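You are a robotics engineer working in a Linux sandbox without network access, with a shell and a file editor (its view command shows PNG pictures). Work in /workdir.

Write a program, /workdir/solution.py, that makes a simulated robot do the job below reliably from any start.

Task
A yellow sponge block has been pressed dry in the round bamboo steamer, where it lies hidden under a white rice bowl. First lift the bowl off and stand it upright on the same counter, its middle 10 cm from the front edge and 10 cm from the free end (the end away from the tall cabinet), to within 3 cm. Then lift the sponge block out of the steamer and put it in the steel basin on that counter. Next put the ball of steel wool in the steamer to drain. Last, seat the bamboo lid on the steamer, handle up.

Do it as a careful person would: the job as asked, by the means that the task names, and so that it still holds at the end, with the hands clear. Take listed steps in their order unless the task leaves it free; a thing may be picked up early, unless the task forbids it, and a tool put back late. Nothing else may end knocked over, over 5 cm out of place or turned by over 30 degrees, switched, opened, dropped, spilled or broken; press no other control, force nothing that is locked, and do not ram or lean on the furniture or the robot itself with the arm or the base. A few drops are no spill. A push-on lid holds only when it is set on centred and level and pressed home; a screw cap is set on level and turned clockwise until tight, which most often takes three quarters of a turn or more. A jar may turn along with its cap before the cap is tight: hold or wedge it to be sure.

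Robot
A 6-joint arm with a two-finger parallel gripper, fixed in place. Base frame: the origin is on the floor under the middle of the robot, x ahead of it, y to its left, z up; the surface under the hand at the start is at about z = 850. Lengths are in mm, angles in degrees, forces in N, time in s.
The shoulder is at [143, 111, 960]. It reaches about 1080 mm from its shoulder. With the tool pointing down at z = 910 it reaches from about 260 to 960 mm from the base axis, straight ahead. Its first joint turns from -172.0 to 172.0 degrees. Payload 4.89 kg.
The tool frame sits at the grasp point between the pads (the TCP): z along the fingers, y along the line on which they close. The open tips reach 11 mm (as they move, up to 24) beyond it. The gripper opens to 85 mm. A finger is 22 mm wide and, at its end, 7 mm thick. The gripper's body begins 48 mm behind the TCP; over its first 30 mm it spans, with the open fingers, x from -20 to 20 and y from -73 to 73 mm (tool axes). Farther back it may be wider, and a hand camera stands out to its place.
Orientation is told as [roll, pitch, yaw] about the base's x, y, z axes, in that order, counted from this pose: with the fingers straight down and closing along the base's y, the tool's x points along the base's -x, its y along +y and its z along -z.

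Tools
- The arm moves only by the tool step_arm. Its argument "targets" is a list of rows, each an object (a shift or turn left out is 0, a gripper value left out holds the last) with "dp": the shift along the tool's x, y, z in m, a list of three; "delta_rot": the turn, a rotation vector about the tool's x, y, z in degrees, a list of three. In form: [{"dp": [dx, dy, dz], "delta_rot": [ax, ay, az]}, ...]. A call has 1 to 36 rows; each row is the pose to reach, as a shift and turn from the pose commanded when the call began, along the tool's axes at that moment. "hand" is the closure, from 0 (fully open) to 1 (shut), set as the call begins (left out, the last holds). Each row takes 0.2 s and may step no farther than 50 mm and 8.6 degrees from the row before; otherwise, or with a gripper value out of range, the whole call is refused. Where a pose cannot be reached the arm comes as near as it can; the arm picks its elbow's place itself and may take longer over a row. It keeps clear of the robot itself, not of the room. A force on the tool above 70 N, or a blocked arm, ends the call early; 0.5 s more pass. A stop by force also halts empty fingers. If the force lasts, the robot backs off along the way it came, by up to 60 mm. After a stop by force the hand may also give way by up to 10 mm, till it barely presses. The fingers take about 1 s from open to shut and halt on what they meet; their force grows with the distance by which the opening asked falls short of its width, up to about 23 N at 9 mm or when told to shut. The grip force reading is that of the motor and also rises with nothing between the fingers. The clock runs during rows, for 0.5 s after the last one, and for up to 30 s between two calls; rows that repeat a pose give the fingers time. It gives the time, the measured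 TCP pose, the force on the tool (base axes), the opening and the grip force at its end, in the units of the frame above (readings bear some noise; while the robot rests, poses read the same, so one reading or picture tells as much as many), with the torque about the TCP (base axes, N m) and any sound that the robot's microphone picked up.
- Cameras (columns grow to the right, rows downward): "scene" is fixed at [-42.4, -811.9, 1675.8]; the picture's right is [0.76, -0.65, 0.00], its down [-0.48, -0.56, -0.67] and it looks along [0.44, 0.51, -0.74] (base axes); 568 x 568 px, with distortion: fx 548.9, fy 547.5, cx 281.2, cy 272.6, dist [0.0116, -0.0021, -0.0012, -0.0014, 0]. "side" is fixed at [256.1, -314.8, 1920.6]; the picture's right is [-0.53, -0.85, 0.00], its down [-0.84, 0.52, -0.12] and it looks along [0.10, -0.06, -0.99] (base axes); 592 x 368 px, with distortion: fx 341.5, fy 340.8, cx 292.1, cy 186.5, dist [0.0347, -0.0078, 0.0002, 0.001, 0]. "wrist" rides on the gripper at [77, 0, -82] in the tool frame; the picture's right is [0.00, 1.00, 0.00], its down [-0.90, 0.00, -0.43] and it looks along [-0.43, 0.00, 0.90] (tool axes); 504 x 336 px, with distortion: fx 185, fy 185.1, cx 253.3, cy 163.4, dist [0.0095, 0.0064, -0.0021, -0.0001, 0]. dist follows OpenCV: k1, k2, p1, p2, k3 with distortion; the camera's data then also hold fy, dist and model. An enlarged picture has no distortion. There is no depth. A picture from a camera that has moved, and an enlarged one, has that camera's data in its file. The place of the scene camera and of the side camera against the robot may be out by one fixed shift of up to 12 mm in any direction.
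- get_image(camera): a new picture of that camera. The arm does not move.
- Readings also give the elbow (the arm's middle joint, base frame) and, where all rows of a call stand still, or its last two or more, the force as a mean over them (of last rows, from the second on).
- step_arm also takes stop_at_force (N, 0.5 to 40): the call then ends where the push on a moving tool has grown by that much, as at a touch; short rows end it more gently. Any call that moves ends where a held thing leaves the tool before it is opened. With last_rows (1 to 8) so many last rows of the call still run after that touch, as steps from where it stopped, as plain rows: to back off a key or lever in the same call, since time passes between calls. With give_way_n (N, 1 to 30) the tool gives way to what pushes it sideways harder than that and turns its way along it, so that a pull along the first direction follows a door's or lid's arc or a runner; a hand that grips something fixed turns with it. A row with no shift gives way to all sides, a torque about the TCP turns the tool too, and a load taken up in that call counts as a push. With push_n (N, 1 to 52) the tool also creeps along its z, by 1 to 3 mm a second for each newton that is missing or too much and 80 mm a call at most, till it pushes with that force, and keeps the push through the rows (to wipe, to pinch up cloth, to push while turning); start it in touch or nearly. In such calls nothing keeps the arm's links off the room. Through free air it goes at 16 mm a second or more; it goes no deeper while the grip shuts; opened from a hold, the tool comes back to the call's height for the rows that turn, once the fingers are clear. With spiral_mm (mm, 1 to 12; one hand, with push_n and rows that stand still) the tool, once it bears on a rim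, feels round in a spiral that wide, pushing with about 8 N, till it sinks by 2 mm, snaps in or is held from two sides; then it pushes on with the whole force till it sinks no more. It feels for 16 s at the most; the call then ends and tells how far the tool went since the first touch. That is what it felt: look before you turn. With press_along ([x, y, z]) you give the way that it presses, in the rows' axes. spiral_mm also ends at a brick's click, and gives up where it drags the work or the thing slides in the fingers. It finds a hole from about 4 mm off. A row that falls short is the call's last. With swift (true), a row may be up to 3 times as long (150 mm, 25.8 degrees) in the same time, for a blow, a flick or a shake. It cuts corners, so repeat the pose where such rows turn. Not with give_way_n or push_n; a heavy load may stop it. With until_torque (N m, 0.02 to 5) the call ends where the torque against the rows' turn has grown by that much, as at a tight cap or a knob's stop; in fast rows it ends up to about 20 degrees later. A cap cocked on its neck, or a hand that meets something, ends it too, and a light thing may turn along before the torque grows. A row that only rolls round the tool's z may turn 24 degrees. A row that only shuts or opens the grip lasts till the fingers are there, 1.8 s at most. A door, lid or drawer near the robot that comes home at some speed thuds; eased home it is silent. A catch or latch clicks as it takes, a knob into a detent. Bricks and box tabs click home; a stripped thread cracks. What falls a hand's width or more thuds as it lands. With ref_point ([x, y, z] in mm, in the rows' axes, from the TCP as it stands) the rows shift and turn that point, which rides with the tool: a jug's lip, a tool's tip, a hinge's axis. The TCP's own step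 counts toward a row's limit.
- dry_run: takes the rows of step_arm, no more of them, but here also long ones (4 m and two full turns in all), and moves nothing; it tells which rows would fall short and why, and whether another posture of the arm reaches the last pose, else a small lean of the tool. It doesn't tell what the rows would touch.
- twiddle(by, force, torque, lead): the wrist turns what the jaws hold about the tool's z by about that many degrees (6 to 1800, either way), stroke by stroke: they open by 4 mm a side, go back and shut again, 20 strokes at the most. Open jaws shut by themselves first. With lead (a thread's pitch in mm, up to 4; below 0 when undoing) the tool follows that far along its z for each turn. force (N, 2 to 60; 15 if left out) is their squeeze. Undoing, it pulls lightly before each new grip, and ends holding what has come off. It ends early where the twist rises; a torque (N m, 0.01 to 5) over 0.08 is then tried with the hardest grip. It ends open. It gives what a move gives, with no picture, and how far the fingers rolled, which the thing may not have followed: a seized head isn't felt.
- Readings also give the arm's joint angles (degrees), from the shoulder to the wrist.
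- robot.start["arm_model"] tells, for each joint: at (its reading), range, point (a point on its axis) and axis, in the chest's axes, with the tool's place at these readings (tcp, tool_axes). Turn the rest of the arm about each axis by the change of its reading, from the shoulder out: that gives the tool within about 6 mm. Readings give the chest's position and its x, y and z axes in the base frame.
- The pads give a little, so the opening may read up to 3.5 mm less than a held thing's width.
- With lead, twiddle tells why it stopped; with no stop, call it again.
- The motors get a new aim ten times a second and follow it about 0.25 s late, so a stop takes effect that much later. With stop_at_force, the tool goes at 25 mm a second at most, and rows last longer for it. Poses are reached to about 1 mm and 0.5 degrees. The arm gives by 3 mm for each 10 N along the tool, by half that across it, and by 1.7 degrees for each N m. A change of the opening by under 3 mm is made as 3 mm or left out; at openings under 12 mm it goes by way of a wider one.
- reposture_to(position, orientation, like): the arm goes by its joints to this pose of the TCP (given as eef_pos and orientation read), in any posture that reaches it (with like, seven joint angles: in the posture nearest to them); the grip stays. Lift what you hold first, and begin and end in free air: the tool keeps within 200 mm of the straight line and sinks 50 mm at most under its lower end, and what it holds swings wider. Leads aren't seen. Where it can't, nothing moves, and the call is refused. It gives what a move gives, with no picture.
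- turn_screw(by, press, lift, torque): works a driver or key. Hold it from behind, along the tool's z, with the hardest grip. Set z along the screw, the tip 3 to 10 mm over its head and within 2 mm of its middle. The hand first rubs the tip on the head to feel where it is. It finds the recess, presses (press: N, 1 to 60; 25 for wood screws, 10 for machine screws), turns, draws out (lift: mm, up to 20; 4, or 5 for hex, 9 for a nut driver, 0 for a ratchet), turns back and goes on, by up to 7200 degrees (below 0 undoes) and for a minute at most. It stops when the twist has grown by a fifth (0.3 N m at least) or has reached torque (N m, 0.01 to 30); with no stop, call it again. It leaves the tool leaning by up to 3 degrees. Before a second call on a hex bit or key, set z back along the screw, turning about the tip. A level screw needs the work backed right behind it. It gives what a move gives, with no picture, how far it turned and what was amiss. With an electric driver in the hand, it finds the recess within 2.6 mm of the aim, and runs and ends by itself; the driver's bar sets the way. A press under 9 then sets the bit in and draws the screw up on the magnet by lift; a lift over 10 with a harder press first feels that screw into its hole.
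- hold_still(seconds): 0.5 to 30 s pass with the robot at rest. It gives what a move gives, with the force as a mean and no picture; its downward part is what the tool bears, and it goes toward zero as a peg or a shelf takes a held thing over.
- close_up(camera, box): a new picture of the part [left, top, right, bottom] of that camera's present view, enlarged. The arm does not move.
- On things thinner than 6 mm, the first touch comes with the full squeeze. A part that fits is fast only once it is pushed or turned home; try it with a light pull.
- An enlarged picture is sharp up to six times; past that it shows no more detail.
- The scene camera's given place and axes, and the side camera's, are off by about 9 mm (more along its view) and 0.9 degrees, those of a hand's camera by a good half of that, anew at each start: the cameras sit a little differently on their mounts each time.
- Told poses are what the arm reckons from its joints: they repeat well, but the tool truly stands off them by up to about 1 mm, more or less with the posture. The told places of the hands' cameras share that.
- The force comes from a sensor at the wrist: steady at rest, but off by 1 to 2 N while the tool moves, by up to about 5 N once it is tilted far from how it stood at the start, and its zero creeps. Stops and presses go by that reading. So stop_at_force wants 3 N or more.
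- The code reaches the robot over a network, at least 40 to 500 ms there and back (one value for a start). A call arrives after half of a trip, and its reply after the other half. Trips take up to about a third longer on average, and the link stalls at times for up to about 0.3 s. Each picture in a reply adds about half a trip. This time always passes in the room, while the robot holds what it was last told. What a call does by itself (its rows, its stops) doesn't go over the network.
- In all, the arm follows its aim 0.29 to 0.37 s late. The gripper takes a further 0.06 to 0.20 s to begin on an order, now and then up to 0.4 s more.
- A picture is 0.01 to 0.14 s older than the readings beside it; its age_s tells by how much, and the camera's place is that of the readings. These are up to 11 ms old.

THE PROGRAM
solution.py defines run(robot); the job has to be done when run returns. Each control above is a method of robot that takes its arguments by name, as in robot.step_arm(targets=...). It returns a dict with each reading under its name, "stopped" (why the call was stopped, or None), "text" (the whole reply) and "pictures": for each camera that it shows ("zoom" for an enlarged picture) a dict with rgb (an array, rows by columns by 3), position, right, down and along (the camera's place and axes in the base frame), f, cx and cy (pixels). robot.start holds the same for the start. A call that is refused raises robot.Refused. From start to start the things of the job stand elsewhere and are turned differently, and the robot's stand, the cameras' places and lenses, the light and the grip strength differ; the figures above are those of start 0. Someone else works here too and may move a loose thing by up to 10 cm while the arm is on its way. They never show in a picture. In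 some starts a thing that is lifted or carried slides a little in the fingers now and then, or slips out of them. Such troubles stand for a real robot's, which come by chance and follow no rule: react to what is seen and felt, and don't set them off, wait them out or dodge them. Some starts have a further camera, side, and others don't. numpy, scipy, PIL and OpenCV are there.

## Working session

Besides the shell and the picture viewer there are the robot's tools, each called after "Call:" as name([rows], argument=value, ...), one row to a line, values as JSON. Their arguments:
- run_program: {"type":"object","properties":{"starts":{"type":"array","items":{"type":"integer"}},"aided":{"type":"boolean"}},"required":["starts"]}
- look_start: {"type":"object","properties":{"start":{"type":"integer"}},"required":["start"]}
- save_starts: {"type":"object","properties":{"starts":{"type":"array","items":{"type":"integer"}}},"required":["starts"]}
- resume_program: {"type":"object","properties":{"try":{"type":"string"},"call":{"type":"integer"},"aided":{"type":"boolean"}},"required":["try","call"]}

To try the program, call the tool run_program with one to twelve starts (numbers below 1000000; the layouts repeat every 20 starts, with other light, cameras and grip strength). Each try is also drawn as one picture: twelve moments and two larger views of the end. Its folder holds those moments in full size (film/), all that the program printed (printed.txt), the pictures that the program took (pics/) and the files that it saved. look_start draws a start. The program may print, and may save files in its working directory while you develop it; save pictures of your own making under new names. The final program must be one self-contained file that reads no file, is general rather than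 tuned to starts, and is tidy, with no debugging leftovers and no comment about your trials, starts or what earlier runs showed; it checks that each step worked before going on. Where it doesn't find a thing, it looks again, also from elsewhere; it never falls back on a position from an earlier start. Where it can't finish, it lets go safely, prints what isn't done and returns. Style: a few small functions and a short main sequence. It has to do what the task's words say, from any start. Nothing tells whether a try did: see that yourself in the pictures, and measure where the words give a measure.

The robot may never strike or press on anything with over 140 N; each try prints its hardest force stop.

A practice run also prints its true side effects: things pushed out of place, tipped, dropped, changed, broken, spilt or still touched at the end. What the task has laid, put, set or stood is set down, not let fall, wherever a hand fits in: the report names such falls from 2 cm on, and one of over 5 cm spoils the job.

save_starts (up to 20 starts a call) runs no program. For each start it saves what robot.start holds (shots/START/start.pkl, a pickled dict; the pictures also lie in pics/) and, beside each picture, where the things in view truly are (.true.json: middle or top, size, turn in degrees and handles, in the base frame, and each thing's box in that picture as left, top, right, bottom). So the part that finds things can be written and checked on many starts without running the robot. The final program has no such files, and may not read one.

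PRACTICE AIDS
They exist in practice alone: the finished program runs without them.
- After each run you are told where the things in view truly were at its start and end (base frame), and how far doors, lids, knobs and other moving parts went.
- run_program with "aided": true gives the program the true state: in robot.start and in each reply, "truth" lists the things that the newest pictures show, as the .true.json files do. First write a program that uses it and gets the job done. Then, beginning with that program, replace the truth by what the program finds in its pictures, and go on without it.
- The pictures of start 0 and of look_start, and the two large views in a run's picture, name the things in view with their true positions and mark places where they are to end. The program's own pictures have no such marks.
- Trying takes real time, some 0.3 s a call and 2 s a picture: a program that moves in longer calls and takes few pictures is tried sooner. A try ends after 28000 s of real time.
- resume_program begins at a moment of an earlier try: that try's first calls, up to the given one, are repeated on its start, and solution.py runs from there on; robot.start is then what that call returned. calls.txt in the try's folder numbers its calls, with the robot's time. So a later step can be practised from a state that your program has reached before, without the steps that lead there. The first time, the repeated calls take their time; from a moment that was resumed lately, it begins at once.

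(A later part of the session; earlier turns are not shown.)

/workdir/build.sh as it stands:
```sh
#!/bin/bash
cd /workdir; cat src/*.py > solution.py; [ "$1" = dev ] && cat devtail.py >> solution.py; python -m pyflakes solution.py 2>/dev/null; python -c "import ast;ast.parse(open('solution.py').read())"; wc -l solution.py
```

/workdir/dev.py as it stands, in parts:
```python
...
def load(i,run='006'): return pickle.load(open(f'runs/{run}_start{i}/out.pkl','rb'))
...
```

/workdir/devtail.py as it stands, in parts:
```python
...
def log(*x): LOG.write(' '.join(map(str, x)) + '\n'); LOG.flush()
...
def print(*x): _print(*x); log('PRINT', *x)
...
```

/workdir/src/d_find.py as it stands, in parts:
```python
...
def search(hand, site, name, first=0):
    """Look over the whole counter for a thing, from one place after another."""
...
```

Call:
run_program(starts=[114,74,76,79,87,88], aided=true)

```text
start 114: the program ran to its end; ended at 224 s after 103 calls; force stops 0; side effects: none; picture: runs/020_start114/film.png
truly, at the start (base frame, mm): white rice bowl middle [451.0, -380.0, 924.0], turned 135.0 degrees; top of the drawer unit top [476.0, -542.0, 850.0], turned 135.0 degrees; sponge middle [451.0, -380.0, 882.0]; steel basin middle [430.0, -628.0, 877.0], turned 135.0 degrees; steel scourer middle [606.0, -784.0, 865.0]; bamboo steamer middle [451.0, -380.0, 886.0], turned 135.0 degrees; steamer lid middle [713.0, -600.0, 876.0], turned 43.0 degrees
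truly, at the end (base frame, mm): white rice bowl middle [260.0, -481.0, 877.0], turned 121.0 degrees; top of the drawer unit top [476.0, -542.0, 850.0], turned 135.0 degrees; sponge middle [430.0, -628.0, 872.0]; steel basin middle [430.0, -628.0, 877.0], turned 135.0 degrees; steel scourer middle [444.0, -375.0, 881.0]; bamboo steamer middle [451.0, -380.0, 886.0], turned 135.0 degrees; steamer lid middle [451.0, -380.0, 939.0], turned 42.0 degrees; kettle lid middle [781.0, -223.0, 1065.0], turned to -0.0 degrees (shut 0.0, open 82.0); kettle switch middle [676.0, -192.0, 888.0], turned to 0.0 degrees (shut 0.0, open 14.0); kettle middle [761.0, -243.0, 964.0], turned -135.0 degrees; top drawer unit drawer middle [425.0, -489.0, 741.0], slid to 0.0 (shut 0.0, open 495.0)
truly, parts that move: kettle lid turns from 0 (shut) to 82 (open) degrees: -0 at the start, -0 to -0 on the way, -0 at the end; kettle switch turns from 0 (shut) to 14 (open) degrees: 0 at the start, 0 to 0 on the way, 0 at the end; top drawer unit drawer slides from 0 (shut) to 495 (open) mm: 0 at the start, 0 to 0 on the way, 0 at the end; second drawer unit drawer slides from 0 (shut) to 495 (open) mm: 0 at the start, 0 to 0 on the way, 0 at the end; third drawer unit drawer slides from 0 (shut) to 495 (open) mm: 0 at the start, 0 to 0 on the way, 0 at the end
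All four steps are done.

start 74: the program ran to its end; ended at 236 s after 103 calls; force stops 0; side effects: none; picture: runs/020_start74/film.png
truly, at the start (base frame, mm): white rice bowl middle [451.0, -380.0, 924.0], turned 135.0 degrees; top of the drawer unit top [476.0, -542.0, 850.0], turned 135.0 degrees; sponge middle [451.0, -380.0, 882.0]; steel basin middle [430.0, -628.0, 877.0], turned 135.0 degrees; steel scourer middle [606.0, -784.0, 865.0]; bamboo steamer middle [451.0, -380.0, 886.0], turned 135.0 degrees; steamer lid middle [713.0, -600.0, 876.0], turned 43.0 degrees
truly, at the end (base frame, mm): white rice bowl middle [255.0, -479.0, 877.0], turned 136.0 degrees; top of the drawer unit top [476.0, -542.0, 850.0], turned 135.0 degrees; sponge middle [430.0, -629.0, 872.0]; steel basin middle [430.0, -628.0, 877.0], turned 135.0 degrees; steel scourer middle [443.0, -375.0, 881.0]; bamboo steamer middle [451.0, -380.0, 886.0], turned 135.0 degrees; steamer lid middle [451.0, -381.0, 939.0], turned 42.0 degrees; kettle lid middle [781.0, -223.0, 1065.0], turned to -0.0 degrees (shut 0.0, open 82.0); kettle switch middle [676.0, -192.0, 888.0], turned to 0.0 degrees (shut 0.0, open 14.0); kettle middle [761.0, -243.0, 964.0], turned -135.0 degrees; top drawer unit drawer middle [425.0, -489.0, 741.0], slid to 0.0 (shut 0.0, open 495.0)
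truly, parts that move: kettle lid turns from 0 (shut) to 82 (open) degrees: -0 at the start, -0 to -0 on the way, -0 at the end; kettle switch turns from 0 (shut) to 14 (open) degrees: 0 at the start, 0 to 0 on the way, 0 at the end; top drawer unit drawer slides from 0 (shut) to 495 (open) mm: 0 at the start, 0 to 0 on the way, 0 at the end; second drawer unit drawer slides from 0 (shut) to 495 (open) mm: 0 at the start, 0 to 0 on the way, 0 at the end; third drawer unit drawer slides from 0 (shut) to 495 (open) mm: 0 at the start, 0 to 0 on the way, 0 at the end
All four steps are done.

start 76: the program ran to its end; ended at 212 s after 103 calls; force stops 0; side effects: none; picture: runs/020_start76/film.png
truly, at the start (base frame, mm): white rice bowl middle [459.0, -388.0, 924.0], turned 135.0 degrees; top of the drawer unit top [476.0, -542.0, 850.0], turned 135.0 degrees; sponge middle [459.0, -388.0, 882.0]; steel basin middle [402.0, -641.0, 877.0], turned -147.0 degrees; steel scourer middle [576.0, -764.0, 865.0]; bamboo steamer middle [459.0, -388.0, 886.0], turned 135.0 degrees; steamer lid middle [685.0, -614.0, 876.0], turned 135.0 degrees
truly, at the end (base frame, mm): white rice bowl middle [256.0, -479.0, 877.0], turned 135.0 degrees; top of the drawer unit top [476.0, -542.0, 850.0], turned 135.0 degrees; sponge middle [401.0, -641.0, 870.0]; steel basin middle [402.0, -641.0, 877.0], turned -147.0 degrees; steel scourer middle [456.0, -386.0, 881.0]; bamboo steamer middle [459.0, -388.0, 886.0], turned 135.0 degrees; steamer lid middle [459.0, -388.0, 939.0], turned 136.0 degrees; kettle lid middle [781.0, -223.0, 1065.0], turned to -0.0 degrees (shut 0.0, open 82.0); kettle switch middle [676.0, -192.0, 888.0], turned to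 0.0 degrees (shut 0.0, open 14.0); kettle middle [761.0, -243.0, 964.0], turned -135.0 degrees; top drawer unit drawer middle [425.0, -489.0, 741.0], slid to 0.0 (shut 0.0, open 495.0)
truly, parts that move: kettle lid turns from 0 (shut) to 82 (open) degrees: -0 at the start, -0 to -0 on the way, -0 at the end; kettle switch turns from 0 (shut) to 14 (open) degrees: 0 at the start, 0 to 0 on the way, 0 at the end; top drawer unit drawer slides from 0 (shut) to 495 (open) mm: 0 at the start, 0 to 0 on the way, 0 at the end; second drawer unit drawer slides from 0 (shut) to 495 (open) mm: 0 at the start, 0 to 0 on the way, 0 at the end; third drawer unit drawer slides from 0 (shut) to 495 (open) mm: 0 at the start, 0 to 0 on the way, 0 at the end
All four steps are done.

start 79: the program ran to its end; ended at 247 s after 121 calls; force stops 0; side effects: none; picture: runs/020_start79/film.png
truly, at the start (base frame, mm): white rice bowl middle [378.0, -378.0, 924.0], turned 135.0 degrees; top of the drawer unit top [441.0, -578.0, 850.0], turned 135.0 degrees; sponge middle [378.0, -378.0, 882.0]; steel basin middle [339.0, -660.0, 877.0], turned 68.0 degrees; steel scourer middle [689.0, -709.0, 865.0]; bamboo steamer middle [378.0, -378.0, 886.0], turned 135.0 degrees; steamer lid middle [553.0, -537.0, 876.0], turned -54.0 degrees; kettle lid middle [746.0, -259.0, 1065.0], turned to -0.0 degrees (shut 0.0, open 82.0); kettle switch middle [641.0, -227.0, 888.0], turned to 0.0 degrees (shut 0.0, open 14.0); kettle middle [726.0, -278.0, 964.0], turned -135.0 degrees
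truly, at the end (base frame, mm): white rice bowl middle [222.0, -516.0, 877.0], turned 136.0 degrees; top of the drawer unit top [441.0, -578.0, 850.0], turned 135.0 degrees; sponge middle [340.0, -661.0, 872.0]; steel basin middle [340.0, -661.0, 877.0], turned 68.0 degrees; steel scourer middle [365.0, -364.0, 881.0]; bamboo steamer middle [378.0, -378.0, 886.0], turned 135.0 degrees; steamer lid middle [378.0, -377.0, 939.0], turned -53.0 degrees; kettle switch middle [641.0, -227.0, 888.0], turned to 0.0 degrees (shut 0.0, open 14.0); kettle lid middle [746.0, -259.0, 1065.0], turned to -0.0 degrees (shut 0.0, open 82.0); top drawer unit drawer middle [390.0, -524.0, 741.0], slid to 0.0 (shut 0.0, open 495.0); kettle middle [726.0, -278.0, 964.0], turned -135.0 degrees
truly, parts that move: kettle lid turns from 0 (shut) to 82 (open) degrees: -0 at the start, -0 to -0 on the way, -0 at the end; kettle switch turns from 0 (shut) to 14 (open) degrees: 0 at the start, 0 to 0 on the way, 0 at the end; top drawer unit drawer slides from 0 (shut) to 495 (open) mm: 0 at the start, 0 to 0 on the way, 0 at the end; second drawer unit drawer slides from 0 (shut) to 495 (open) mm: 0 at the start, 0 to 0 on the way, 0 at the end; third drawer unit drawer slides from 0 (shut) to 495 (open) mm: 0 at the start, 0 to 0 on the way, 0 at the end
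Trouble with the lid: it is no longer between the fingers.
All four steps are done.

start 87: the program ran to its end; ended at 210 s after 103 calls; force stops 0; side effects: none; picture: runs/020_start87/film.png
truly, at the start (base frame, mm): white rice bowl middle [424.0, -368.0, 924.0], turned 135.0 degrees; top of the drawer unit top [441.0, -578.0, 850.0], turned 135.0 degrees; sponge middle [424.0, -368.0, 882.0]; steel basin middle [407.0, -687.0, 877.0], turned 42.0 degrees; steel scourer middle [482.0, -851.0, 865.0]; bamboo steamer middle [424.0, -368.0, 886.0], turned 135.0 degrees; steamer lid middle [650.0, -595.0, 876.0], turned 135.0 degrees; kettle lid middle [746.0, -259.0, 1065.0], turned to -0.0 degrees (shut 0.0, open 82.0); kettle switch middle [641.0, -227.0, 888.0], turned to 0.0 degrees (shut 0.0, open 14.0); kettle middle [726.0, -278.0, 964.0], turned -135.0 degrees
truly, at the end (base frame, mm): white rice bowl middle [216.0, -518.0, 877.0], turned 142.0 degrees; top of the drawer unit top [441.0, -578.0, 850.0], turned 135.0 degrees; sponge middle [407.0, -688.0, 872.0]; steel basin middle [407.0, -687.0, 877.0], turned 42.0 degrees; steel scourer middle [419.0, -366.0, 881.0]; bamboo steamer middle [424.0, -368.0, 886.0], turned 135.0 degrees; steamer lid middle [424.0, -369.0, 939.0], turned 136.0 degrees; kettle lid middle [746.0, -259.0, 1065.0], turned to -0.0 degrees (shut 0.0, open 82.0); kettle switch middle [641.0, -227.0, 888.0], turned to 0.0 degrees (shut 0.0, open 14.0); kettle middle [726.0, -278.0, 964.0], turned -135.0 degrees; top drawer unit drawer middle [390.0, -524.0, 741.0], slid to 0.0 (shut 0.0, open 495.0); kettle base middle [748.0, -256.0, 861.0], turned -135.0 degrees
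truly, parts that move: kettle lid turns from 0 (shut) to 82 (open) degrees: -0 at the start, -0 to -0 on the way, -0 at the end; kettle switch turns from 0 (shut) to 14 (open) degrees: 0 at the start, 0 to 0 on the way, 0 at the end; top drawer unit drawer slides from 0 (shut) to 495 (open) mm: 0 at the start, 0 to 0 on the way, 0 at the end; second drawer unit drawer slides from 0 (shut) to 495 (open) mm: 0 at the start, 0 to 0 on the way, 0 at the end; third drawer unit drawer slides from 0 (shut) to 495 (open) mm: 0 at the start, 0 to 0 on the way, 0 at the end
All four steps are done.

start 88: the program ran to its end; ended at 246 s after 121 calls; force stops 0; side effects: none; picture: runs/020_start88/film.png
truly, at the start (base frame, mm): white rice bowl middle [411.0, -310.0, 924.0], turned 135.0 degrees; top of the drawer unit top [441.0, -507.0, 850.0], turned 135.0 degrees; sponge middle [411.0, -310.0, 882.0]; steel basin middle [401.0, -629.0, 877.0], turned -72.0 degrees; steel scourer middle [598.0, -733.0, 865.0]; bamboo steamer middle [411.0, -310.0, 886.0], turned 135.0 degrees; steamer lid middle [606.0, -476.0, 876.0], turned 132.0 degrees; kettle lid middle [746.0, -188.0, 1065.0], turned to -0.0 degrees (shut 0.0, open 82.0); kettle middle [726.0, -208.0, 964.0], turned -135.0 degrees; kettle switch middle [641.0, -156.0, 888.0], turned to 0.0 degrees (shut 0.0, open 14.0); kettle base middle [748.0, -185.0, 861.0], turned -135.0 degrees; kettle base plug middle [875.0, -494.0, 1100.0], turned -135.0 degrees; kettle base cord middle [853.0, -422.0, 906.0]
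truly, at the end (base frame, mm): white rice bowl middle [221.0, -446.0, 877.0], turned 121.0 degrees; top of the drawer unit top [441.0, -507.0, 850.0], turned 135.0 degrees; sponge middle [401.0, -629.0, 871.0]; steel basin middle [401.0, -629.0, 877.0], turned -72.0 degrees; steel scourer middle [399.0, -302.0, 881.0]; bamboo steamer middle [411.0, -310.0, 886.0], turned 135.0 degrees; steamer lid middle [412.0, -311.0, 939.0], turned 134.0 degrees; kettle lid middle [746.0, -188.0, 1065.0], turned to -0.0 degrees (shut 0.0, open 82.0); kettle switch middle [641.0, -156.0, 888.0], turned to 0.0 degrees (shut 0.0, open 14.0); kettle middle [726.0, -208.0, 964.0], turned -135.0 degrees; top drawer unit drawer middle [390.0, -453.0, 741.0], slid to 0.0 (shut 0.0, open 495.0); kettle base middle [748.0, -185.0, 861.0], turned -135.0 degrees
truly, parts that move: kettle lid turns from 0 (shut) to 82 (open) degrees: -0 at the start, -0 to -0 on the way, -0 at the end; kettle switch turns from 0 (shut) to 14 (open) degrees: 0 at the start, 0 to 0 on the way, 0 at the end; top drawer unit drawer slides from 0 (shut) to 495 (open) mm: 0 at the start, 0 to 0 on the way, 0 at the end; second drawer unit drawer slides from 0 (shut) to 495 (open) mm: 0 at the start, 0 to 0 on the way, 0 at the end; third drawer unit drawer slides from 0 (shut) to 495 (open) mm: 0 at the start, 0 to 0 on the way, 0 at the end
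Trouble with the lid: it is no longer between the fingers.
All four steps are done.
```

```bash
cd /workdir && for s in 79 88; do grep -E "sight lid|PRINT|grasp lid|in_hand lid" runs/020_start$s/log.txt | cut -c1-150; echo; done; grep -h "stop_at_force" runs/020_start*/log.txt | awk '{print $1,$2,$3,$4}' | wc -l; python - <<'E'
import re,glob,numpy as np
for f in sorted(glob.glob('/workdir/runs/020_*/log.txt')):
    F=[(np.linalg.norm(eval(m[1])),l.split()[0]) for l in open(f) if (m:=re.search(r' F (\[[^\]]*\])',l))]
    print(f[14:-8],[(round(a,1),b) for a,b in sorted(F)[-3:]])
E
```

```text
    sight lid 380 [ 556.  -536.5  875.7] t0.0 a0 s0.76 err [3.  0.5] true [553.0, -537.0, 876.0] tilt 0 yaw -54.0
    sight lid 110 [ 552.3 -536.8  879.2] t0.0 a0 s0.62 err [-0.7  0.2] true [553.0, -537.0, 876.0] tilt 0 yaw -54.0
    sight lid 130 [ 553.4 -536.9  879.3] t1.3 a130 s0.93 err [0.4 0.1] true [553.0, -537.0, 876.0] tilt 0 yaw -54.0
    grasp lid [ 554.1 -537.2  915.3] lean 1 yaw -50 clear 61
PRINT Trouble with the lid: it is no longer between the fingers.
    sight lid 130 [ 589.3 -625.   879.1] t1.4 a128 s0.75 err [1.3 0. ] true [588.0, -625.0, 876.0] tilt 0 yaw -53.0
    sight lid 130 [ 588.8 -624.8  879.1] t1.3 a128 s0.91 err [0.8 0.2] true [588.0, -625.0, 876.0] tilt 0 yaw -53.0
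    grasp lid [ 589.5 -625.1  915.1] lean 1 yaw -52 clear 77
    in_hand lid  [ 0.3  0.7 35. ] tilt 0.5 err [0.3 0.6] true [376.0, -379.0, 973.0] tilt 0 yaw -53.0
    in_hand lid  [ 0.5  0.8 35.1] tilt 0.5 err [0.1 1. ] true [378.0, -378.0, 972.0] tilt 0 yaw -53.0
    sight lid 130 [ 378.4 -376.8  942.7] t0.5 a130 s0.81 err [0.4 0.2] true [378.0, -377.0, 939.0] tilt 0 yaw -53.0
PRINT All four steps are done.

    sight lid 380 [ 609.  -476.4  876. ] t0.0 a0 s0.64 err [ 3.  -0.4] true [606.0, -476.0, 876.0] tilt 0 yaw 132.0
    sight lid 110 [ 606.6 -474.9  878.8] t0.0 a0 s0.64 err [0.6 1.1] true [606.0, -476.0, 876.0] tilt 0 yaw 132.0
    sight lid 130 [ 605.6 -476.7  878.8] t0.5 a134 s0.96 err [-0.4 -0.7] true [606.0, -476.0, 876.0] tilt 0 yaw 132.0
    grasp lid [ 605.8 -476.9  914.8] lean 0 yaw -46 clear 59
PRINT Trouble with the lid: it is no longer between the fingers.
    sight lid 130 [ 583.9 -561.5  878.9] t1.3 a134 s0.81 err [-1.1 -1.5] true [585.0, -560.0, 876.0] tilt 0 yaw 133.0
    sight lid 130 [ 584.3 -560.9  879. ] t0.9 a134 s0.95 err [-0.7 -0.9] true [585.0, -560.0, 876.0] tilt 0 yaw 133.0
    grasp lid [ 584.5 -561.4  915. ] lean 1 yaw -46 clear 56
    in_hand lid  [ 1.3 -0.7 34.6] tilt 0.6 err [-1.2 -0.1] true [410.0, -311.0, 974.0] tilt 0 yaw 134.0
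    in_hand lid  [ 1.4 -0.6 34.7] tilt 0.6 err [-1.  -0.3] true [412.0, -311.0, 973.0] tilt 0 yaw 134.0
    sight lid 130 [ 412.1 -311.2  942.1] t0.9 a134 s0.82 err [ 0.1 -0.2] true [412.0, -311.0, 939.0] tilt 0 yaw 134.0
PRINT All four steps are done.

62
020_start114 [(np.float64(2.8), '48'), (np.float64(3.6), '64'), (np.float64(5.5), '43')]
020_start74 [(np.float64(2.5), '69'), (np.float64(2.6), '64'), (np.float64(5.0), '43')]
020_start76 [(np.float64(2.7), '24'), (np.float64(2.9), '26'), (np.float64(5.0), '43')]
020_start79 [(np.float64(2.1), '64'), (np.float64(2.5), '48'), (np.float64(5.1), '43')]
020_start87 [(np.float64(3.0), '97'), (np.float64(3.3), '24'), (np.float64(6.0), '43')]
020_start88 [(np.float64(2.3), '24'), (np.float64(2.7), '23'), (np.float64(5.1), '43')]
```

```bash
cd /workdir && ./build.sh && cp solution.py old/final_v2.py && awk 'length > 120' solution.py; grep -n -i -E "truth|open\(|pickle|debug|TODO" solution.py; sed -n '12,36p;96,114p;408,462p' solution.py
```

```text
826 solution.py
from scipy.spatial.transform import Rotation

UP = np.array([0.0, 0.0, 1.0])
COUNTER_Z, COUNTER_DEPTH, COUNTER_WIDTH = 850.0, 600.0, 430.0
HOVER_Z, RAISED_Z, HIGH_Z = 1070.0, 1130.0, 1230.0
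ARM_ROOT, ARM_LENGTH = np.array([60.0, 0.0, 960.0]), 817.0
WRIST_ASIDE, WRIST_LINK, HAND_LENGTH = 134.0, 100.0, 242.0  # the three links from the forearm to the TCP
LOOKOUTS = [(300, 200), (120, 150), (400, 80), (400, 300), (150, 300)]  # from the front edge and free end
FINE, COARSE = (6, 4, 4), (30, 20, 12, 6, 4)  # how far off an outline is sought, pass by pass
ATTEMPTS = 5

# Round things: the outline's radius and height, the depth of an upright wall below it that shows
# in the outline, the height of what carries things put in or on them, and their picture layer.
Shape = namedtuple("Shape", "radius height wall floor layer")
SHAPES = {"bowl": Shape(61.0, 52.0, 0.0, 8.0, "light"),
          "lid": Shape(100.0, 30.0, 22.0, 32.0, "yellow"),
          "steamer": Shape(100.0, 69.0, 0.0, 19.0, "yellow"),
          "basin": Shape(85.0, 53.0, 0.0, 7.0, "light")}
SEATED_LID_Z = COUNTER_Z + 93
SPONGE_HEIGHT, WOOL_HEIGHT, WOOL_RADIUS = 29.0, 31.0, 35.0
BOWL_LEAN = 21.0
STAND_OFF = 70.0  # how far short of a grip the fingers wait

# The openings before and in the grip, the TCP's height over the thing's centre, and in carrying.
Grip = namedtuple("Grip", "opening closed height carry_z")
    """Fingers down, hand camera facing `yaw`, the wrist leant toward the heading `toward`."""
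    return turned(lean * unit(toward + 90)) @ turned(yaw * UP) @ np.diag([-1.0, 1.0, -1.0])


def spare_reach(place, axes):
    """How much farther the arm could stretch with the tool in this pose."""
    wrist = place - HAND_LENGTH * axes[:, 2] - ARM_ROOT
    hinge = unit(heading(wrist) + np.degrees(np.arccos(min(WRIST_ASIDE / apart(wrist, 0), 1))))
    link = np.cross(axes[:, 2], hinge)
    return ARM_LENGTH - np.linalg.norm(wrist - WRIST_ASIDE * hinge - WRIST_LINK * link / np.linalg.norm(link))


def within_reach(place, axes):
    """The place itself, or the nearest one at its height that the arm reaches with some stretch to spare."""
    while spare_reach(place, axes) < 8:
        place = place - unit(heading(place - ARM_ROOT))
    return place



class Hand:
    """The gripper with its camera and its newest readings."""

    def __init__(self, robot):
        self.robot, self.mount = robot, np.zeros(6)
        self.taken_at = None  # the pose in which the present load was gripped
        self.note(robot.start)

    def note(self, reading):
        self.place, self.width, self.squeeze = np.array(reading["eef_pos"]), reading["width"], reading["finger_force"]
        self.axes = Rotation.from_euler("xyz", reading["orientation"], degrees=True).as_matrix() @ tool_axes(0)

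    def holds(self):
        return self.width > 2 and self.squeeze > 1.5

    def move(self, place, axes=None, step=30, **options):
        """Go smoothly and straight to a pose, or as near as the arm reaches; True if a touch ended the move."""
        axes = self.axes if axes is None else axes
        place = within_reach(place, axes)
        shift, turn = (place - self.place) @ self.axes, turn_between(self.axes, axes)
        count = int(np.clip(max(np.linalg.norm(shift) / step, np.linalg.norm(turn) / 5.4) + 1, 2, 35))
        times = np.minimum(np.arange(1, count + 2) / count, 1)
        rows = [{"dp": (share * shift / 1000).tolist(), "delta_rot": (share * turn).tolist()}
                for share in times ** 2 * (3 - 2 * times)]
        reading = self.robot.step_arm(targets=rows, **options)
        self.note(reading)
        if "as was asked" in (reading["stopped"] or ""):
            return True
        if reading["stopped"] or np.linalg.norm(place - self.place) > 15:
            raise Trouble(reading["stopped"] or "the arm fell short")
        if self.taken_at and not self.holds():
            raise Trouble("the fingers are empty")
        return False

    def rise(self, z):
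        """Go up to a height; where the arm has to draw in for it, clear the neighbours first."""
        spot = self.place
        if z > spot[2] + 55 and spare_reach(at_height(spot, z), self.axes) < 0:
            self.move(spot + 55 * UP, step=15)
        self.move(at_height(spot, z), step=15)

    def travel(self, place, axes):
        """Go to a lookout over the top of everything."""
        if self.place[2] < HOVER_Z - 30:
            self.rise(HOVER_Z)
        self.move(place, axes)

    def feel(self, place):
        """Move slowly toward a place; True if a touch ended the move."""
        return self.move(place, step=3, stop_at_force=4)

    def grip(self, width):
        self.note(self.robot.step_arm(targets=4 * [{"dp": [0, 0, 0]}], hand=1 - width / 85))
```

Call:
run_program(starts=[204,205,206,207,208,209,210,211,212,213,214,215], aided=false)

```text
start 204: the program ran to its end; ended at 215 s after 102 calls; force stops 0; side effects: none; picture: runs/021_start204/film.png
truly, at the start (base frame, mm): white rice bowl middle [370.0, -351.0, 924.0], turned 135.0 degrees; top of the drawer unit top [441.0, -507.0, 850.0], turned 135.0 degrees; sponge middle [370.0, -351.0, 882.0]; steel basin middle [406.0, -622.0, 877.0], turned -137.0 degrees; steel scourer middle [554.0, -745.0, 865.0]; bamboo steamer middle [370.0, -351.0, 886.0], turned 135.0 degrees; steamer lid middle [617.0, -521.0, 876.0], turned -130.0 degrees
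truly, at the end (base frame, mm): white rice bowl middle [219.0, -445.0, 877.0], turned 134.0 degrees; top of the drawer unit top [441.0, -507.0, 850.0], turned 135.0 degrees; sponge middle [407.0, -622.0, 872.0]; steel basin middle [406.0, -622.0, 877.0], turned -137.0 degrees; steel scourer middle [361.0, -343.0, 881.0]; bamboo steamer middle [370.0, -351.0, 886.0], turned 135.0 degrees; steamer lid middle [370.0, -353.0, 939.0], turned -130.0 degrees; top drawer unit drawer middle [390.0, -453.0, 741.0], slid to 0.0 (shut 0.0, open 495.0); kettle switch middle [641.0, -156.0, 888.0], turned to 0.0 degrees (shut 0.0, open 14.0); kettle lid middle [746.0, -188.0, 1065.0], turned to -0.0 degrees (shut 0.0, open 82.0); kettle middle [726.0, -208.0, 964.0], turned -135.0 degrees
truly, parts that move: top drawer unit drawer slides from 0 (shut) to 495 (open) mm: 0 at the start, 0 to 0 on the way, 0 at the end; kettle switch turns from 0 (shut) to 14 (open) degrees: 0 at the start, 0 to 0 on the way, 0 at the end; kettle lid turns from 0 (shut) to 82 (open) degrees: -0 at the start, -0 to -0 on the way, -0 at the end; second drawer unit drawer slides from 0 (shut) to 495 (open) mm: 0 at the start, 0 to 0 on the way, 0 at the end; third drawer unit drawer slides from 0 (shut) to 495 (open) mm: 0 at the start, 0 to 0 on the way, 0 at the end
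All four steps are done.

start 205: the program ran to its end; ended at 215 s after 102 calls; force stops 0; side effects: none; picture: runs/021_start205/film.png
truly, at the start (base frame, mm): white rice bowl middle [390.0, -319.0, 924.0], turned 135.0 degrees; top of the drawer unit top [405.0, -472.0, 850.0], turned 135.0 degrees; sponge middle [390.0, -319.0, 882.0]; steel basin middle [365.0, -597.0, 877.0], turned 57.0 degrees; steel scourer middle [520.0, -704.0, 865.0]; bamboo steamer middle [390.0, -319.0, 886.0], turned 135.0 degrees; steamer lid middle [596.0, -499.0, 876.0], turned 138.0 degrees; kettle lid middle [711.0, -153.0, 1065.0], turned to -0.0 degrees (shut 0.0, open 82.0); kettle switch middle [605.0, -121.0, 888.0], turned to 0.0 degrees (shut 0.0, open 14.0); kettle middle [691.0, -172.0, 964.0], turned -135.0 degrees; kettle base middle [713.0, -150.0, 861.0], turned -135.0 degrees
truly, at the end (base frame, mm): white rice bowl middle [187.0, -409.0, 877.0], turned 135.0 degrees; top of the drawer unit top [405.0, -472.0, 850.0], turned 135.0 degrees; sponge middle [365.0, -597.0, 870.0]; steel basin middle [365.0, -597.0, 877.0], turned 57.0 degrees; steel scourer middle [380.0, -308.0, 881.0]; bamboo steamer middle [390.0, -319.0, 886.0], turned 135.0 degrees; steamer lid middle [389.0, -318.0, 939.0], turned 140.0 degrees; kettle lid middle [711.0, -153.0, 1065.0], turned to -0.0 degrees (shut 0.0, open 82.0); kettle switch middle [605.0, -121.0, 888.0], turned to 0.0 degrees (shut 0.0, open 14.0); kettle middle [691.0, -172.0, 964.0], turned -135.0 degrees; top drawer unit drawer middle [354.0, -418.0, 741.0], slid to 0.0 (shut 0.0, open 495.0)
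truly, parts that move: kettle lid turns from 0 (shut) to 82 (open) degrees: -0 at the start, -0 to -0 on the way, -0 at the end; kettle switch turns from 0 (shut) to 14 (open) degrees: 0 at the start, 0 to 0 on the way, 0 at the end; top drawer unit drawer slides from 0 (shut) to 495 (open) mm: 0 at the start, 0 to 0 on the way, 0 at the end; second drawer unit drawer slides from 0 (shut) to 495 (open) mm: 0 at the start, 0 to 0 on the way, 0 at the end; third drawer unit drawer slides from 0 (shut) to 495 (open) mm: 0 at the start, 0 to 0 on the way, 0 at the end
All four steps are done.

start 206: the program ran to its end; ended at 207 s after 102 calls; force stops 0; side effects: none; picture: runs/021_start206/film.png
truly, at the start (base frame, mm): white rice bowl middle [426.0, -355.0, 924.0], turned 135.0 degrees; top of the drawer unit top [441.0, -507.0, 850.0], turned 135.0 degrees; sponge middle [426.0, -355.0, 882.0]; steel basin middle [387.0, -662.0, 877.0], turned 48.0 degrees; steel scourer middle [566.0, -714.0, 865.0]; bamboo steamer middle [426.0, -355.0, 886.0], turned 135.0 degrees; steamer lid middle [652.0, -581.0, 876.0], turned 135.0 degrees
truly, at the end (base frame, mm): white rice bowl middle [222.0, -443.0, 877.0], turned 135.0 degrees; top of the drawer unit top [441.0, -507.0, 850.0], turned 135.0 degrees; sponge middle [388.0, -662.0, 871.0]; steel basin middle [387.0, -662.0, 877.0], turned 48.0 degrees; steel scourer middle [423.0, -350.0, 881.0]; bamboo steamer middle [426.0, -355.0, 886.0], turned 135.0 degrees; steamer lid middle [425.0, -355.0, 939.0], turned 136.0 degrees; kettle lid middle [746.0, -188.0, 1065.0], turned to -0.0 degrees (shut 0.0, open 82.0); kettle switch middle [641.0, -156.0, 888.0], turned to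 0.0 degrees (shut 0.0, open 14.0); kettle middle [726.0, -208.0, 964.0], turned -135.0 degrees; top drawer unit drawer middle [390.0, -453.0, 741.0], slid to 0.0 (shut 0.0, open 495.0)
truly, parts that move: kettle lid turns from 0 (shut) to 82 (open) degrees: -0 at the start, -0 to -0 on the way, -0 at the end; kettle switch turns from 0 (shut) to 14 (open) degrees: 0 at the start, 0 to 0 on the way, 0 at the end; top drawer unit drawer slides from 0 (shut) to 495 (open) mm: 0 at the start, 0 to 0 on the way, 0 at the end; second drawer unit drawer slides from 0 (shut) to 495 (open) mm: 0 at the start, 0 to 0 on the way, 0 at the end
All four steps are done.

start 207: the program ran to its end; ended at 262 s after 122 calls; force stops 0; side effects: none; picture: runs/021_start207/film.png
truly, at the start (base frame, mm): white rice bowl middle [424.0, -368.0, 924.0], turned 135.0 degrees; top of the drawer unit top [441.0, -578.0, 850.0], turned 135.0 degrees; sponge middle [424.0, -368.0, 882.0]; steel basin middle [407.0, -687.0, 877.0], turned 42.0 degrees; steel scourer middle [482.0, -851.0, 865.0]; bamboo steamer middle [424.0, -368.0, 886.0], turned 135.0 degrees; steamer lid middle [650.0, -595.0, 876.0], turned 135.0 degrees; kettle lid middle [746.0, -259.0, 1065.0], turned to -0.0 degrees (shut 0.0, open 82.0); kettle switch middle [641.0, -227.0, 888.0], turned to 0.0 degrees (shut 0.0, open 14.0); kettle middle [726.0, -278.0, 964.0], turned -135.0 degrees; top drawer unit drawer middle [390.0, -524.0, 741.0], slid to 0.0 (shut 0.0, open 495.0)
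truly, at the end (base frame, mm): white rice bowl middle [221.0, -515.0, 877.0], turned 138.0 degrees; top of the drawer unit top [441.0, -578.0, 850.0], turned 135.0 degrees; sponge middle [407.0, -688.0, 872.0]; steel basin middle [407.0, -687.0, 877.0], turned 42.0 degrees; steel scourer middle [417.0, -365.0, 881.0]; bamboo steamer middle [424.0, -368.0, 886.0], turned 135.0 degrees; steamer lid middle [424.0, -368.0, 939.0], turned 138.0 degrees; kettle lid middle [746.0, -259.0, 1065.0], turned to -0.0 degrees (shut 0.0, open 82.0); kettle switch middle [641.0, -227.0, 888.0], turned to 0.0 degrees (shut 0.0, open 14.0); kettle middle [726.0, -278.0, 964.0], turned -135.0 degrees; top drawer unit drawer middle [390.0, -524.0, 741.0], slid to 0.0 (shut 0.0, open 495.0); kettle base middle [748.0, -256.0, 861.0], turned -135.0 degrees
truly, parts that move: kettle lid turns from 0 (shut) to 82 (open) degrees: -0 at the start, -0 to -0 on the way, -0 at the end; kettle switch turns from 0 (shut) to 14 (open) degrees: 0 at the start, 0 to 0 on the way, 0 at the end; top drawer unit drawer slides from 0 (shut) to 495 (open) mm: 0 at the start, 0 to 0 on the way, 0 at the end; second drawer unit drawer slides from 0 (shut) to 495 (open) mm: 0 at the start, 0 to 0 on the way, 0 at the end; third drawer unit drawer slides from 0 (shut) to 495 (open) mm: 0 at the start, 0 to 0 on the way, 0 at the end
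Trouble with the lid: it is no longer between the fingers.
All four steps are done.

start 208: the program ran to its end; ended at 209 s after 102 calls; force stops 0; side effects: none; picture: runs/021_start208/film.png
truly, at the start (base frame, mm): white rice bowl middle [411.0, -310.0, 924.0], turned 135.0 degrees; top of the drawer unit top [441.0, -507.0, 850.0], turned 135.0 degrees; sponge middle [411.0, -310.0, 882.0]; steel basin middle [401.0, -629.0, 877.0], turned -72.0 degrees; steel scourer middle [598.0, -733.0, 865.0]; bamboo steamer middle [411.0, -310.0, 886.0], turned 135.0 degrees; steamer lid middle [606.0, -476.0, 876.0], turned 132.0 degrees
truly, at the end (base frame, mm): white rice bowl middle [221.0, -445.0, 877.0], turned 135.0 degrees; top of the drawer unit top [441.0, -507.0, 850.0], turned 135.0 degrees; sponge middle [401.0, -629.0, 872.0]; steel basin middle [401.0, -629.0, 877.0], turned -72.0 degrees; steel scourer middle [400.0, -304.0, 881.0]; bamboo steamer middle [411.0, -310.0, 886.0], turned 135.0 degrees; steamer lid middle [411.0, -310.0, 939.0], turned 134.0 degrees; kettle lid middle [746.0, -188.0, 1065.0], turned to -0.0 degrees (shut 0.0, open 82.0); kettle switch middle [641.0, -156.0, 888.0], turned to 0.0 degrees (shut 0.0, open 14.0); kettle middle [726.0, -208.0, 964.0], turned -135.0 degrees; top drawer unit drawer middle [390.0, -453.0, 741.0], slid to 0.0 (shut 0.0, open 495.0)
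truly, parts that move: kettle lid turns from 0 (shut) to 82 (open) degrees: -0 at the start, -0 to -0 on the way, -0 at the end; kettle switch turns from 0 (shut) to 14 (open) degrees: 0 at the start, 0 to 0 on the way, 0 at the end; top drawer unit drawer slides from 0 (shut) to 495 (open) mm: 0 at the start, 0 to 0 on the way, 0 at the end; second drawer unit drawer slides from 0 (shut) to 495 (open) mm: 0 at the start, 0 to 0 on the way, 0 at the end; third drawer unit drawer slides from 0 (shut) to 495 (open) mm: 0 at the start, 0 to 0 on the way, 0 at the end
All four steps are done.

start 209: the program ran to its end; ended at 202 s after 102 calls; force stops 0; side effects: none; picture: runs/021_start209/film.png
truly, at the start (base frame, mm): white rice bowl middle [300.0, -351.0, 924.0], turned 135.0 degrees; top of the drawer unit top [370.0, -507.0, 850.0], turned 135.0 degrees; sponge middle [300.0, -351.0, 882.0]; steel basin middle [279.0, -598.0, 877.0], turned 135.0 degrees; steel scourer middle [437.0, -704.0, 865.0]; bamboo steamer middle [300.0, -351.0, 886.0], turned 135.0 degrees; steamer lid middle [573.0, -554.0, 876.0], turned 123.0 degrees
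truly, at the end (base frame, mm): white rice bowl middle [151.0, -447.0, 877.0], turned 92.0 degrees; top of the drawer unit top [370.0, -507.0, 850.0], turned 135.0 degrees; sponge middle [279.0, -598.0, 872.0]; steel basin middle [279.0, -598.0, 877.0], turned 135.0 degrees; steel scourer middle [301.0, -353.0, 881.0]; bamboo steamer middle [300.0, -351.0, 886.0], turned 135.0 degrees; steamer lid middle [299.0, -351.0, 939.0], turned 124.0 degrees; top drawer unit drawer middle [319.0, -453.0, 741.0], slid to 0.0 (shut 0.0, open 495.0); kettle switch middle [570.0, -156.0, 888.0], turned to 0.0 degrees (shut 0.0, open 14.0); kettle lid middle [675.0, -188.0, 1065.0], turned to -0.0 degrees (shut 0.0, open 82.0); kettle middle [655.0, -208.0, 964.0], turned -135.0 degrees
truly, parts that move: top drawer unit drawer slides from 0 (shut) to 495 (open) mm: 0 at the start, 0 to 0 on the way, 0 at the end; kettle switch turns from 0 (shut) to 14 (open) degrees: 0 at the start, 0 to 0 on the way, 0 at the end; kettle lid turns from 0 (shut) to 82 (open) degrees: -0 at the start, -0 to -0 on the way, -0 at the end; second drawer unit drawer slides from 0 (shut) to 495 (open) mm: 0 at the start, 0 to 0 on the way, 0 at the end; third drawer unit drawer slides from 0 (shut) to 495 (open) mm: 0 at the start, 0 to 0 on the way, 0 at the end
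All four steps are done.

start 210: the program ran to its end; ended at 281 s after 121 calls; force stops 0; side effects: none; picture: runs/021_start210/film.png
truly, at the start (base frame, mm): white rice bowl middle [420.0, -231.0, 924.0], turned 135.0 degrees; top of the drawer unit top [441.0, -436.0, 850.0], turned 135.0 degrees; sponge middle [420.0, -231.0, 882.0]; steel basin middle [324.0, -519.0, 877.0], turned -36.0 degrees; steel scourer middle [543.0, -640.0, 865.0]; bamboo steamer middle [420.0, -231.0, 886.0], turned 135.0 degrees; steamer lid middle [680.0, -477.0, 876.0], turned -133.0 degrees
truly, at the end (base frame, mm): white rice bowl middle [218.0, -376.0, 877.0], turned 136.0 degrees; top of the drawer unit top [441.0, -436.0, 850.0], turned 135.0 degrees; sponge middle [323.0, -520.0, 871.0]; steel basin middle [324.0, -519.0, 877.0], turned -36.0 degrees; steel scourer middle [419.0, -227.0, 881.0]; bamboo steamer middle [420.0, -231.0, 886.0], turned 135.0 degrees; steamer lid middle [421.0, -231.0, 939.0], turned -140.0 degrees; kettle lid middle [746.0, -117.0, 1065.0], turned to -0.0 degrees (shut 0.0, open 82.0); kettle switch middle [641.0, -86.0, 888.0], turned to 0.0 degrees (shut 0.0, open 14.0); kettle middle [726.0, -137.0, 964.0], turned -135.0 degrees; top drawer unit drawer middle [390.0, -383.0, 741.0], slid to 0.0 (shut 0.0, open 495.0); kettle base middle [748.0, -115.0, 861.0], turned -135.0 degrees
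truly, parts that move: kettle lid turns from 0 (shut) to 82 (open) degrees: -0 at the start, -0 to -0 on the way, -0 at the end; kettle switch turns from 0 (shut) to 14 (open) degrees: 0 at the start, 0 to 0 on the way, 0 at the end; top drawer unit drawer slides from 0 (shut) to 495 (open) mm: 0 at the start, 0 to 0 on the way, 0 at the end; second drawer unit drawer slides from 0 (shut) to 495 (open) mm: 0 at the start, 0 to 0 on the way, 0 at the end; third drawer unit drawer slides from 0 (shut) to 495 (open) mm: 0 at the start, 0 to 0 on the way, 0 at the end
Trouble with the lid: it is no longer between the fingers.
All four steps are done.

start 211: the program ran to its end; ended at 277 s after 137 calls; force stops 0; side effects: none; picture: runs/021_start211/film.png
truly, at the start (base frame, mm): white rice bowl middle [354.0, -296.0, 924.0], turned 135.0 degrees; top of the drawer unit top [370.0, -507.0, 850.0], turned 135.0 degrees; sponge middle [354.0, -296.0, 882.0]; steel basin middle [320.0, -565.0, 877.0], turned 40.0 degrees; steel scourer middle [414.0, -791.0, 865.0]; bamboo steamer middle [354.0, -296.0, 886.0], turned 135.0 degrees; steamer lid middle [581.0, -523.0, 876.0], turned 135.0 degrees; kettle lid middle [675.0, -188.0, 1065.0], turned to -0.0 degrees (shut 0.0, open 82.0); kettle middle [655.0, -208.0, 964.0], turned -135.0 degrees; kettle switch middle [570.0, -156.0, 888.0], turned to 0.0 degrees (shut 0.0, open 14.0); kettle base plug middle [805.0, -494.0, 1100.0], turned -135.0 degrees; kettle base middle [677.0, -185.0, 861.0], turned -135.0 degrees
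truly, at the end (base frame, mm): white rice bowl middle [150.0, -448.0, 877.0], turned 141.0 degrees; top of the drawer unit top [370.0, -507.0, 850.0], turned 135.0 degrees; sponge middle [321.0, -565.0, 871.0]; steel basin middle [320.0, -565.0, 877.0], turned 40.0 degrees; steel scourer middle [350.0, -289.0, 881.0]; bamboo steamer middle [354.0, -296.0, 886.0], turned 135.0 degrees; steamer lid middle [354.0, -297.0, 939.0], turned 138.0 degrees; kettle lid middle [675.0, -188.0, 1065.0], turned to -0.0 degrees (shut 0.0, open 82.0); kettle switch middle [570.0, -156.0, 888.0], turned to 0.0 degrees (shut 0.0, open 14.0); kettle middle [655.0, -208.0, 964.0], turned -135.0 degrees; top drawer unit drawer middle [319.0, -453.0, 741.0], slid to 0.0 (shut 0.0, open 495.0); kettle base middle [677.0, -185.0, 861.0], turned -135.0 degrees
truly, parts that move: kettle lid turns from 0 (shut) to 82 (open) degrees: -0 at the start, -0 to -0 on the way, -0 at the end; kettle switch turns from 0 (shut) to 14 (open) degrees: 0 at the start, 0 to 0 on the way, 0 at the end; top drawer unit drawer slides from 0 (shut) to 495 (open) mm: 0 at the start, 0 to 0 on the way, 0 at the end; second drawer unit drawer slides from 0 (shut) to 495 (open) mm: 0 at the start, 0 to 0 on the way, 0 at the end; third drawer unit drawer slides from 0 (shut) to 495 (open) mm: 0 at the start, 0 to 0 on the way, 0 at the end
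Trouble with the lid: stopped in row 5: the held thing left the tool; the commanded pose is now the measured one.
Trouble with the lid: it is no longer between the fingers.
All four steps are done.

start 212: the program ran to its end; ended at 298 s after 121 calls; force stops 0; side effects: none; picture: runs/021_start212/film.png
truly, at the start (base frame, mm): white rice bowl middle [408.0, -267.0, 924.0], turned 135.0 degrees; top of the drawer unit top [476.0, -472.0, 850.0], turned 135.0 degrees; sponge middle [408.0, -267.0, 882.0]; steel basin middle [387.0, -514.0, 877.0], turned 135.0 degrees; steel scourer middle [516.0, -689.0, 865.0]; bamboo steamer middle [408.0, -267.0, 886.0], turned 135.0 degrees; steamer lid middle [663.0, -576.0, 876.0], turned 121.0 degrees; top drawer unit drawer middle [425.0, -418.0, 741.0], slid to 0.0 (shut 0.0, open 495.0)
truly, at the end (base frame, mm): white rice bowl middle [257.0, -413.0, 877.0], turned 135.0 degrees; top of the drawer unit top [476.0, -472.0, 850.0], turned 135.0 degrees; sponge middle [387.0, -515.0, 872.0]; steel basin middle [387.0, -514.0, 877.0], turned 135.0 degrees; steel scourer middle [410.0, -266.0, 881.0]; bamboo steamer middle [408.0, -267.0, 886.0], turned 135.0 degrees; steamer lid middle [408.0, -267.0, 939.0], turned 122.0 degrees; kettle switch middle [676.0, -121.0, 888.0], turned to 0.0 degrees (shut 0.0, open 14.0); kettle lid middle [781.0, -153.0, 1065.0], turned to -0.0 degrees (shut 0.0, open 82.0); top drawer unit drawer middle [425.0, -418.0, 741.0], slid to 0.0 (shut 0.0, open 495.0); kettle middle [761.0, -172.0, 964.0], turned -135.0 degrees
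truly, parts that move: top drawer unit drawer slides from 0 (shut) to 495 (open) mm: 0 at the start, 0 to 0 on the way, 0 at the end; kettle lid turns from 0 (shut) to 82 (open) degrees: -0 at the start, -0 to -0 on the way, -0 at the end; kettle switch turns from 0 (shut) to 14 (open) degrees: 0 at the start, 0 to 0 on the way, 0 at the end; second drawer unit drawer slides from 0 (shut) to 495 (open) mm: 0 at the start, 0 to 0 on the way, 0 at the end; third drawer unit drawer slides from 0 (shut) to 495 (open) mm: 0 at the start, 0 to 0 on the way, 0 at the end
Trouble with the lid: it is no longer between the fingers.
All four steps are done.

start 213: the program ran to its end; ended at 231 s after 102 calls; force stops 0; side effects: none; picture: runs/021_start213/film.png
truly, at the start (base frame, mm): white rice bowl middle [419.0, -302.0, 924.0], turned 135.0 degrees; top of the drawer unit top [441.0, -507.0, 850.0], turned 135.0 degrees; sponge middle [419.0, -302.0, 882.0]; steel basin middle [370.0, -576.0, 877.0], turned 122.0 degrees; steel scourer middle [471.0, -753.0, 865.0]; bamboo steamer middle [419.0, -302.0, 886.0], turned 135.0 degrees; steamer lid middle [646.0, -528.0, 876.0], turned 135.0 degrees
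truly, at the end (base frame, mm): white rice bowl middle [220.0, -442.0, 877.0], turned 140.0 degrees; top of the drawer unit top [441.0, -507.0, 850.0], turned 135.0 degrees; sponge middle [370.0, -577.0, 870.0]; steel basin middle [370.0, -576.0, 877.0], turned 122.0 degrees; steel scourer middle [419.0, -300.0, 881.0]; bamboo steamer middle [419.0, -302.0, 886.0], turned 135.0 degrees; steamer lid middle [419.0, -301.0, 939.0], turned 136.0 degrees; kettle lid middle [746.0, -188.0, 1065.0], turned to -0.0 degrees (shut 0.0, open 82.0); kettle switch middle [641.0, -156.0, 888.0], turned to 0.0 degrees (shut 0.0, open 14.0); kettle middle [726.0, -208.0, 964.0], turned -135.0 degrees; top drawer unit drawer middle [390.0, -453.0, 741.0], slid to 0.0 (shut 0.0, open 495.0); kettle base middle [748.0, -185.0, 861.0], turned -135.0 degrees
truly, parts that move: kettle lid turns from 0 (shut) to 82 (open) degrees: -0 at the start, -0 to -0 on the way, -0 at the end; kettle switch turns from 0 (shut) to 14 (open) degrees: 0 at the start, 0 to 0 on the way, 0 at the end; top drawer unit drawer slides from 0 (shut) to 495 (open) mm: 0 at the start, 0 to 0 on the way, 0 at the end; second drawer unit drawer slides from 0 (shut) to 495 (open) mm: 0 at the start, 0 to 0 on the way, 0 at the end; third drawer unit drawer slides from 0 (shut) to 495 (open) mm: 0 at the start, 0 to 0 on the way, 0 at the end
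All four steps are done.

start 214: the program ran to its end; ended at 228 s after 103 calls; force stops 0; side effects: none; picture: runs/021_start214/film.png
truly, at the start (base frame, mm): white rice bowl middle [451.0, -380.0, 924.0], turned 135.0 degrees; top of the drawer unit top [476.0, -542.0, 850.0], turned 135.0 degrees; sponge middle [451.0, -380.0, 882.0]; steel basin middle [430.0, -628.0, 877.0], turned 135.0 degrees; steel scourer middle [606.0, -784.0, 865.0]; bamboo steamer middle [451.0, -380.0, 886.0], turned 135.0 degrees; steamer lid middle [713.0, -600.0, 876.0], turned 43.0 degrees
truly, at the end (base frame, mm): white rice bowl middle [258.0, -480.0, 877.0], turned 135.0 degrees; top of the drawer unit top [476.0, -542.0, 850.0], turned 135.0 degrees; sponge middle [429.0, -629.0, 871.0]; steel basin middle [430.0, -628.0, 877.0], turned 135.0 degrees; steel scourer middle [444.0, -374.0, 881.0]; bamboo steamer middle [451.0, -380.0, 886.0], turned 135.0 degrees; steamer lid middle [450.0, -381.0, 939.0], turned 42.0 degrees; kettle lid middle [781.0, -223.0, 1065.0], turned to -0.0 degrees (shut 0.0, open 82.0); kettle switch middle [676.0, -192.0, 888.0], turned to 0.0 degrees (shut 0.0, open 14.0); kettle middle [761.0, -243.0, 964.0], turned -135.0 degrees; top drawer unit drawer middle [425.0, -489.0, 741.0], slid to 0.0 (shut 0.0, open 495.0)
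truly, parts that move: kettle lid turns from 0 (shut) to 82 (open) degrees: -0 at the start, -0 to -0 on the way, -0 at the end; kettle switch turns from 0 (shut) to 14 (open) degrees: 0 at the start, 0 to 0 on the way, 0 at the end; top drawer unit drawer slides from 0 (shut) to 495 (open) mm: 0 at the start, 0 to 0 on the way, 0 at the end; second drawer unit drawer slides from 0 (shut) to 495 (open) mm: 0 at the start, 0 to 0 on the way, 0 at the end
All four steps are done.

start 215: the program ran to its end; ended at 246 s after 102 calls; force stops 0; side effects: none; picture: runs/021_start215/film.png
truly, at the start (base frame, mm): white rice bowl middle [452.0, -269.0, 924.0], turned 135.0 degrees; top of the drawer unit top [476.0, -472.0, 850.0], turned 135.0 degrees; sponge middle [452.0, -269.0, 882.0]; steel basin middle [412.0, -543.0, 877.0], turned 134.0 degrees; steel scourer middle [495.0, -735.0, 865.0]; bamboo steamer middle [452.0, -269.0, 886.0], turned 135.0 degrees; steamer lid middle [667.0, -472.0, 876.0], turned 128.0 degrees; kettle lid middle [781.0, -153.0, 1065.0], turned to -0.0 degrees (shut 0.0, open 82.0)
truly, at the end (base frame, mm): white rice bowl middle [257.0, -409.0, 877.0], turned 121.0 degrees; top of the drawer unit top [476.0, -472.0, 850.0], turned 135.0 degrees; sponge middle [411.0, -543.0, 871.0]; steel basin middle [412.0, -543.0, 877.0], turned 134.0 degrees; steel scourer middle [453.0, -272.0, 881.0]; bamboo steamer middle [452.0, -269.0, 886.0], turned 135.0 degrees; steamer lid middle [451.0, -269.0, 939.0], turned 130.0 degrees; kettle lid middle [781.0, -153.0, 1065.0], turned to -0.0 degrees (shut 0.0, open 82.0); kettle switch middle [676.0, -121.0, 888.0], turned to 0.0 degrees (shut 0.0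, open 14.0); kettle middle [761.0, -172.0, 964.0], turned -135.0 degrees; top drawer unit drawer middle [425.0, -418.0, 741.0], slid to 0.0 (shut 0.0, open 495.0); kettle base middle [783.0, -150.0, 861.0], turned -135.0 degrees
truly, parts that move: kettle lid turns from 0 (shut) to 82 (open) degrees: -0 at the start, -0 to -0 on the way, -0 at the end; kettle switch turns from 0 (shut) to 14 (open) degrees: 0 at the start, 0 to 0 on the way, 0 at the end; top drawer unit drawer slides from 0 (shut) to 495 (open) mm: 0 at the start, 0 to 0 on the way, 0 at the end; second drawer unit drawer slides from 0 (shut) to 495 (open) mm: 0 at the start, 0 to 0 on the way, 0 at the end; third drawer unit drawer slides from 0 (shut) to 495 (open) mm: 0 at the start, 0 to 0 on the way, 0 at the end
All four steps are done.
```

```bash
cd /workdir && python - <<'E'
import glob,cv2,json,numpy as np
rows=[]
for s in (207,210,211,212):
    f=sorted(glob.glob(f'/workdir/runs/021_start{s}/pics/*wrist.png'))
    z=[json.load(open(x[:-3]+'json'))['position'][2] for x in f]
    low=[i for i in range(len(f)-25,len(f)) if 990<z[i]<1005 or 985<z[i]<1010]
    i=[k for k in low if z[k-1]<1085 and z[k+1]>1130][0]
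    pick=[f[i-1],f[i],f[i+2],f[-1]]
    ims=[cv2.resize(cv2.imread(x),(378,252)) for x in pick]
    for im,x in zip(ims,pick): cv2.putText(im,f'{s} '+x[-13:-10],(5,20),0,0.6,(0,255,255),2)
    rows.append(np.hstack(ims))
cv2.imwrite('/workdir/pics/a.png',np.vstack(rows))
E
```

```text
(no output)
```

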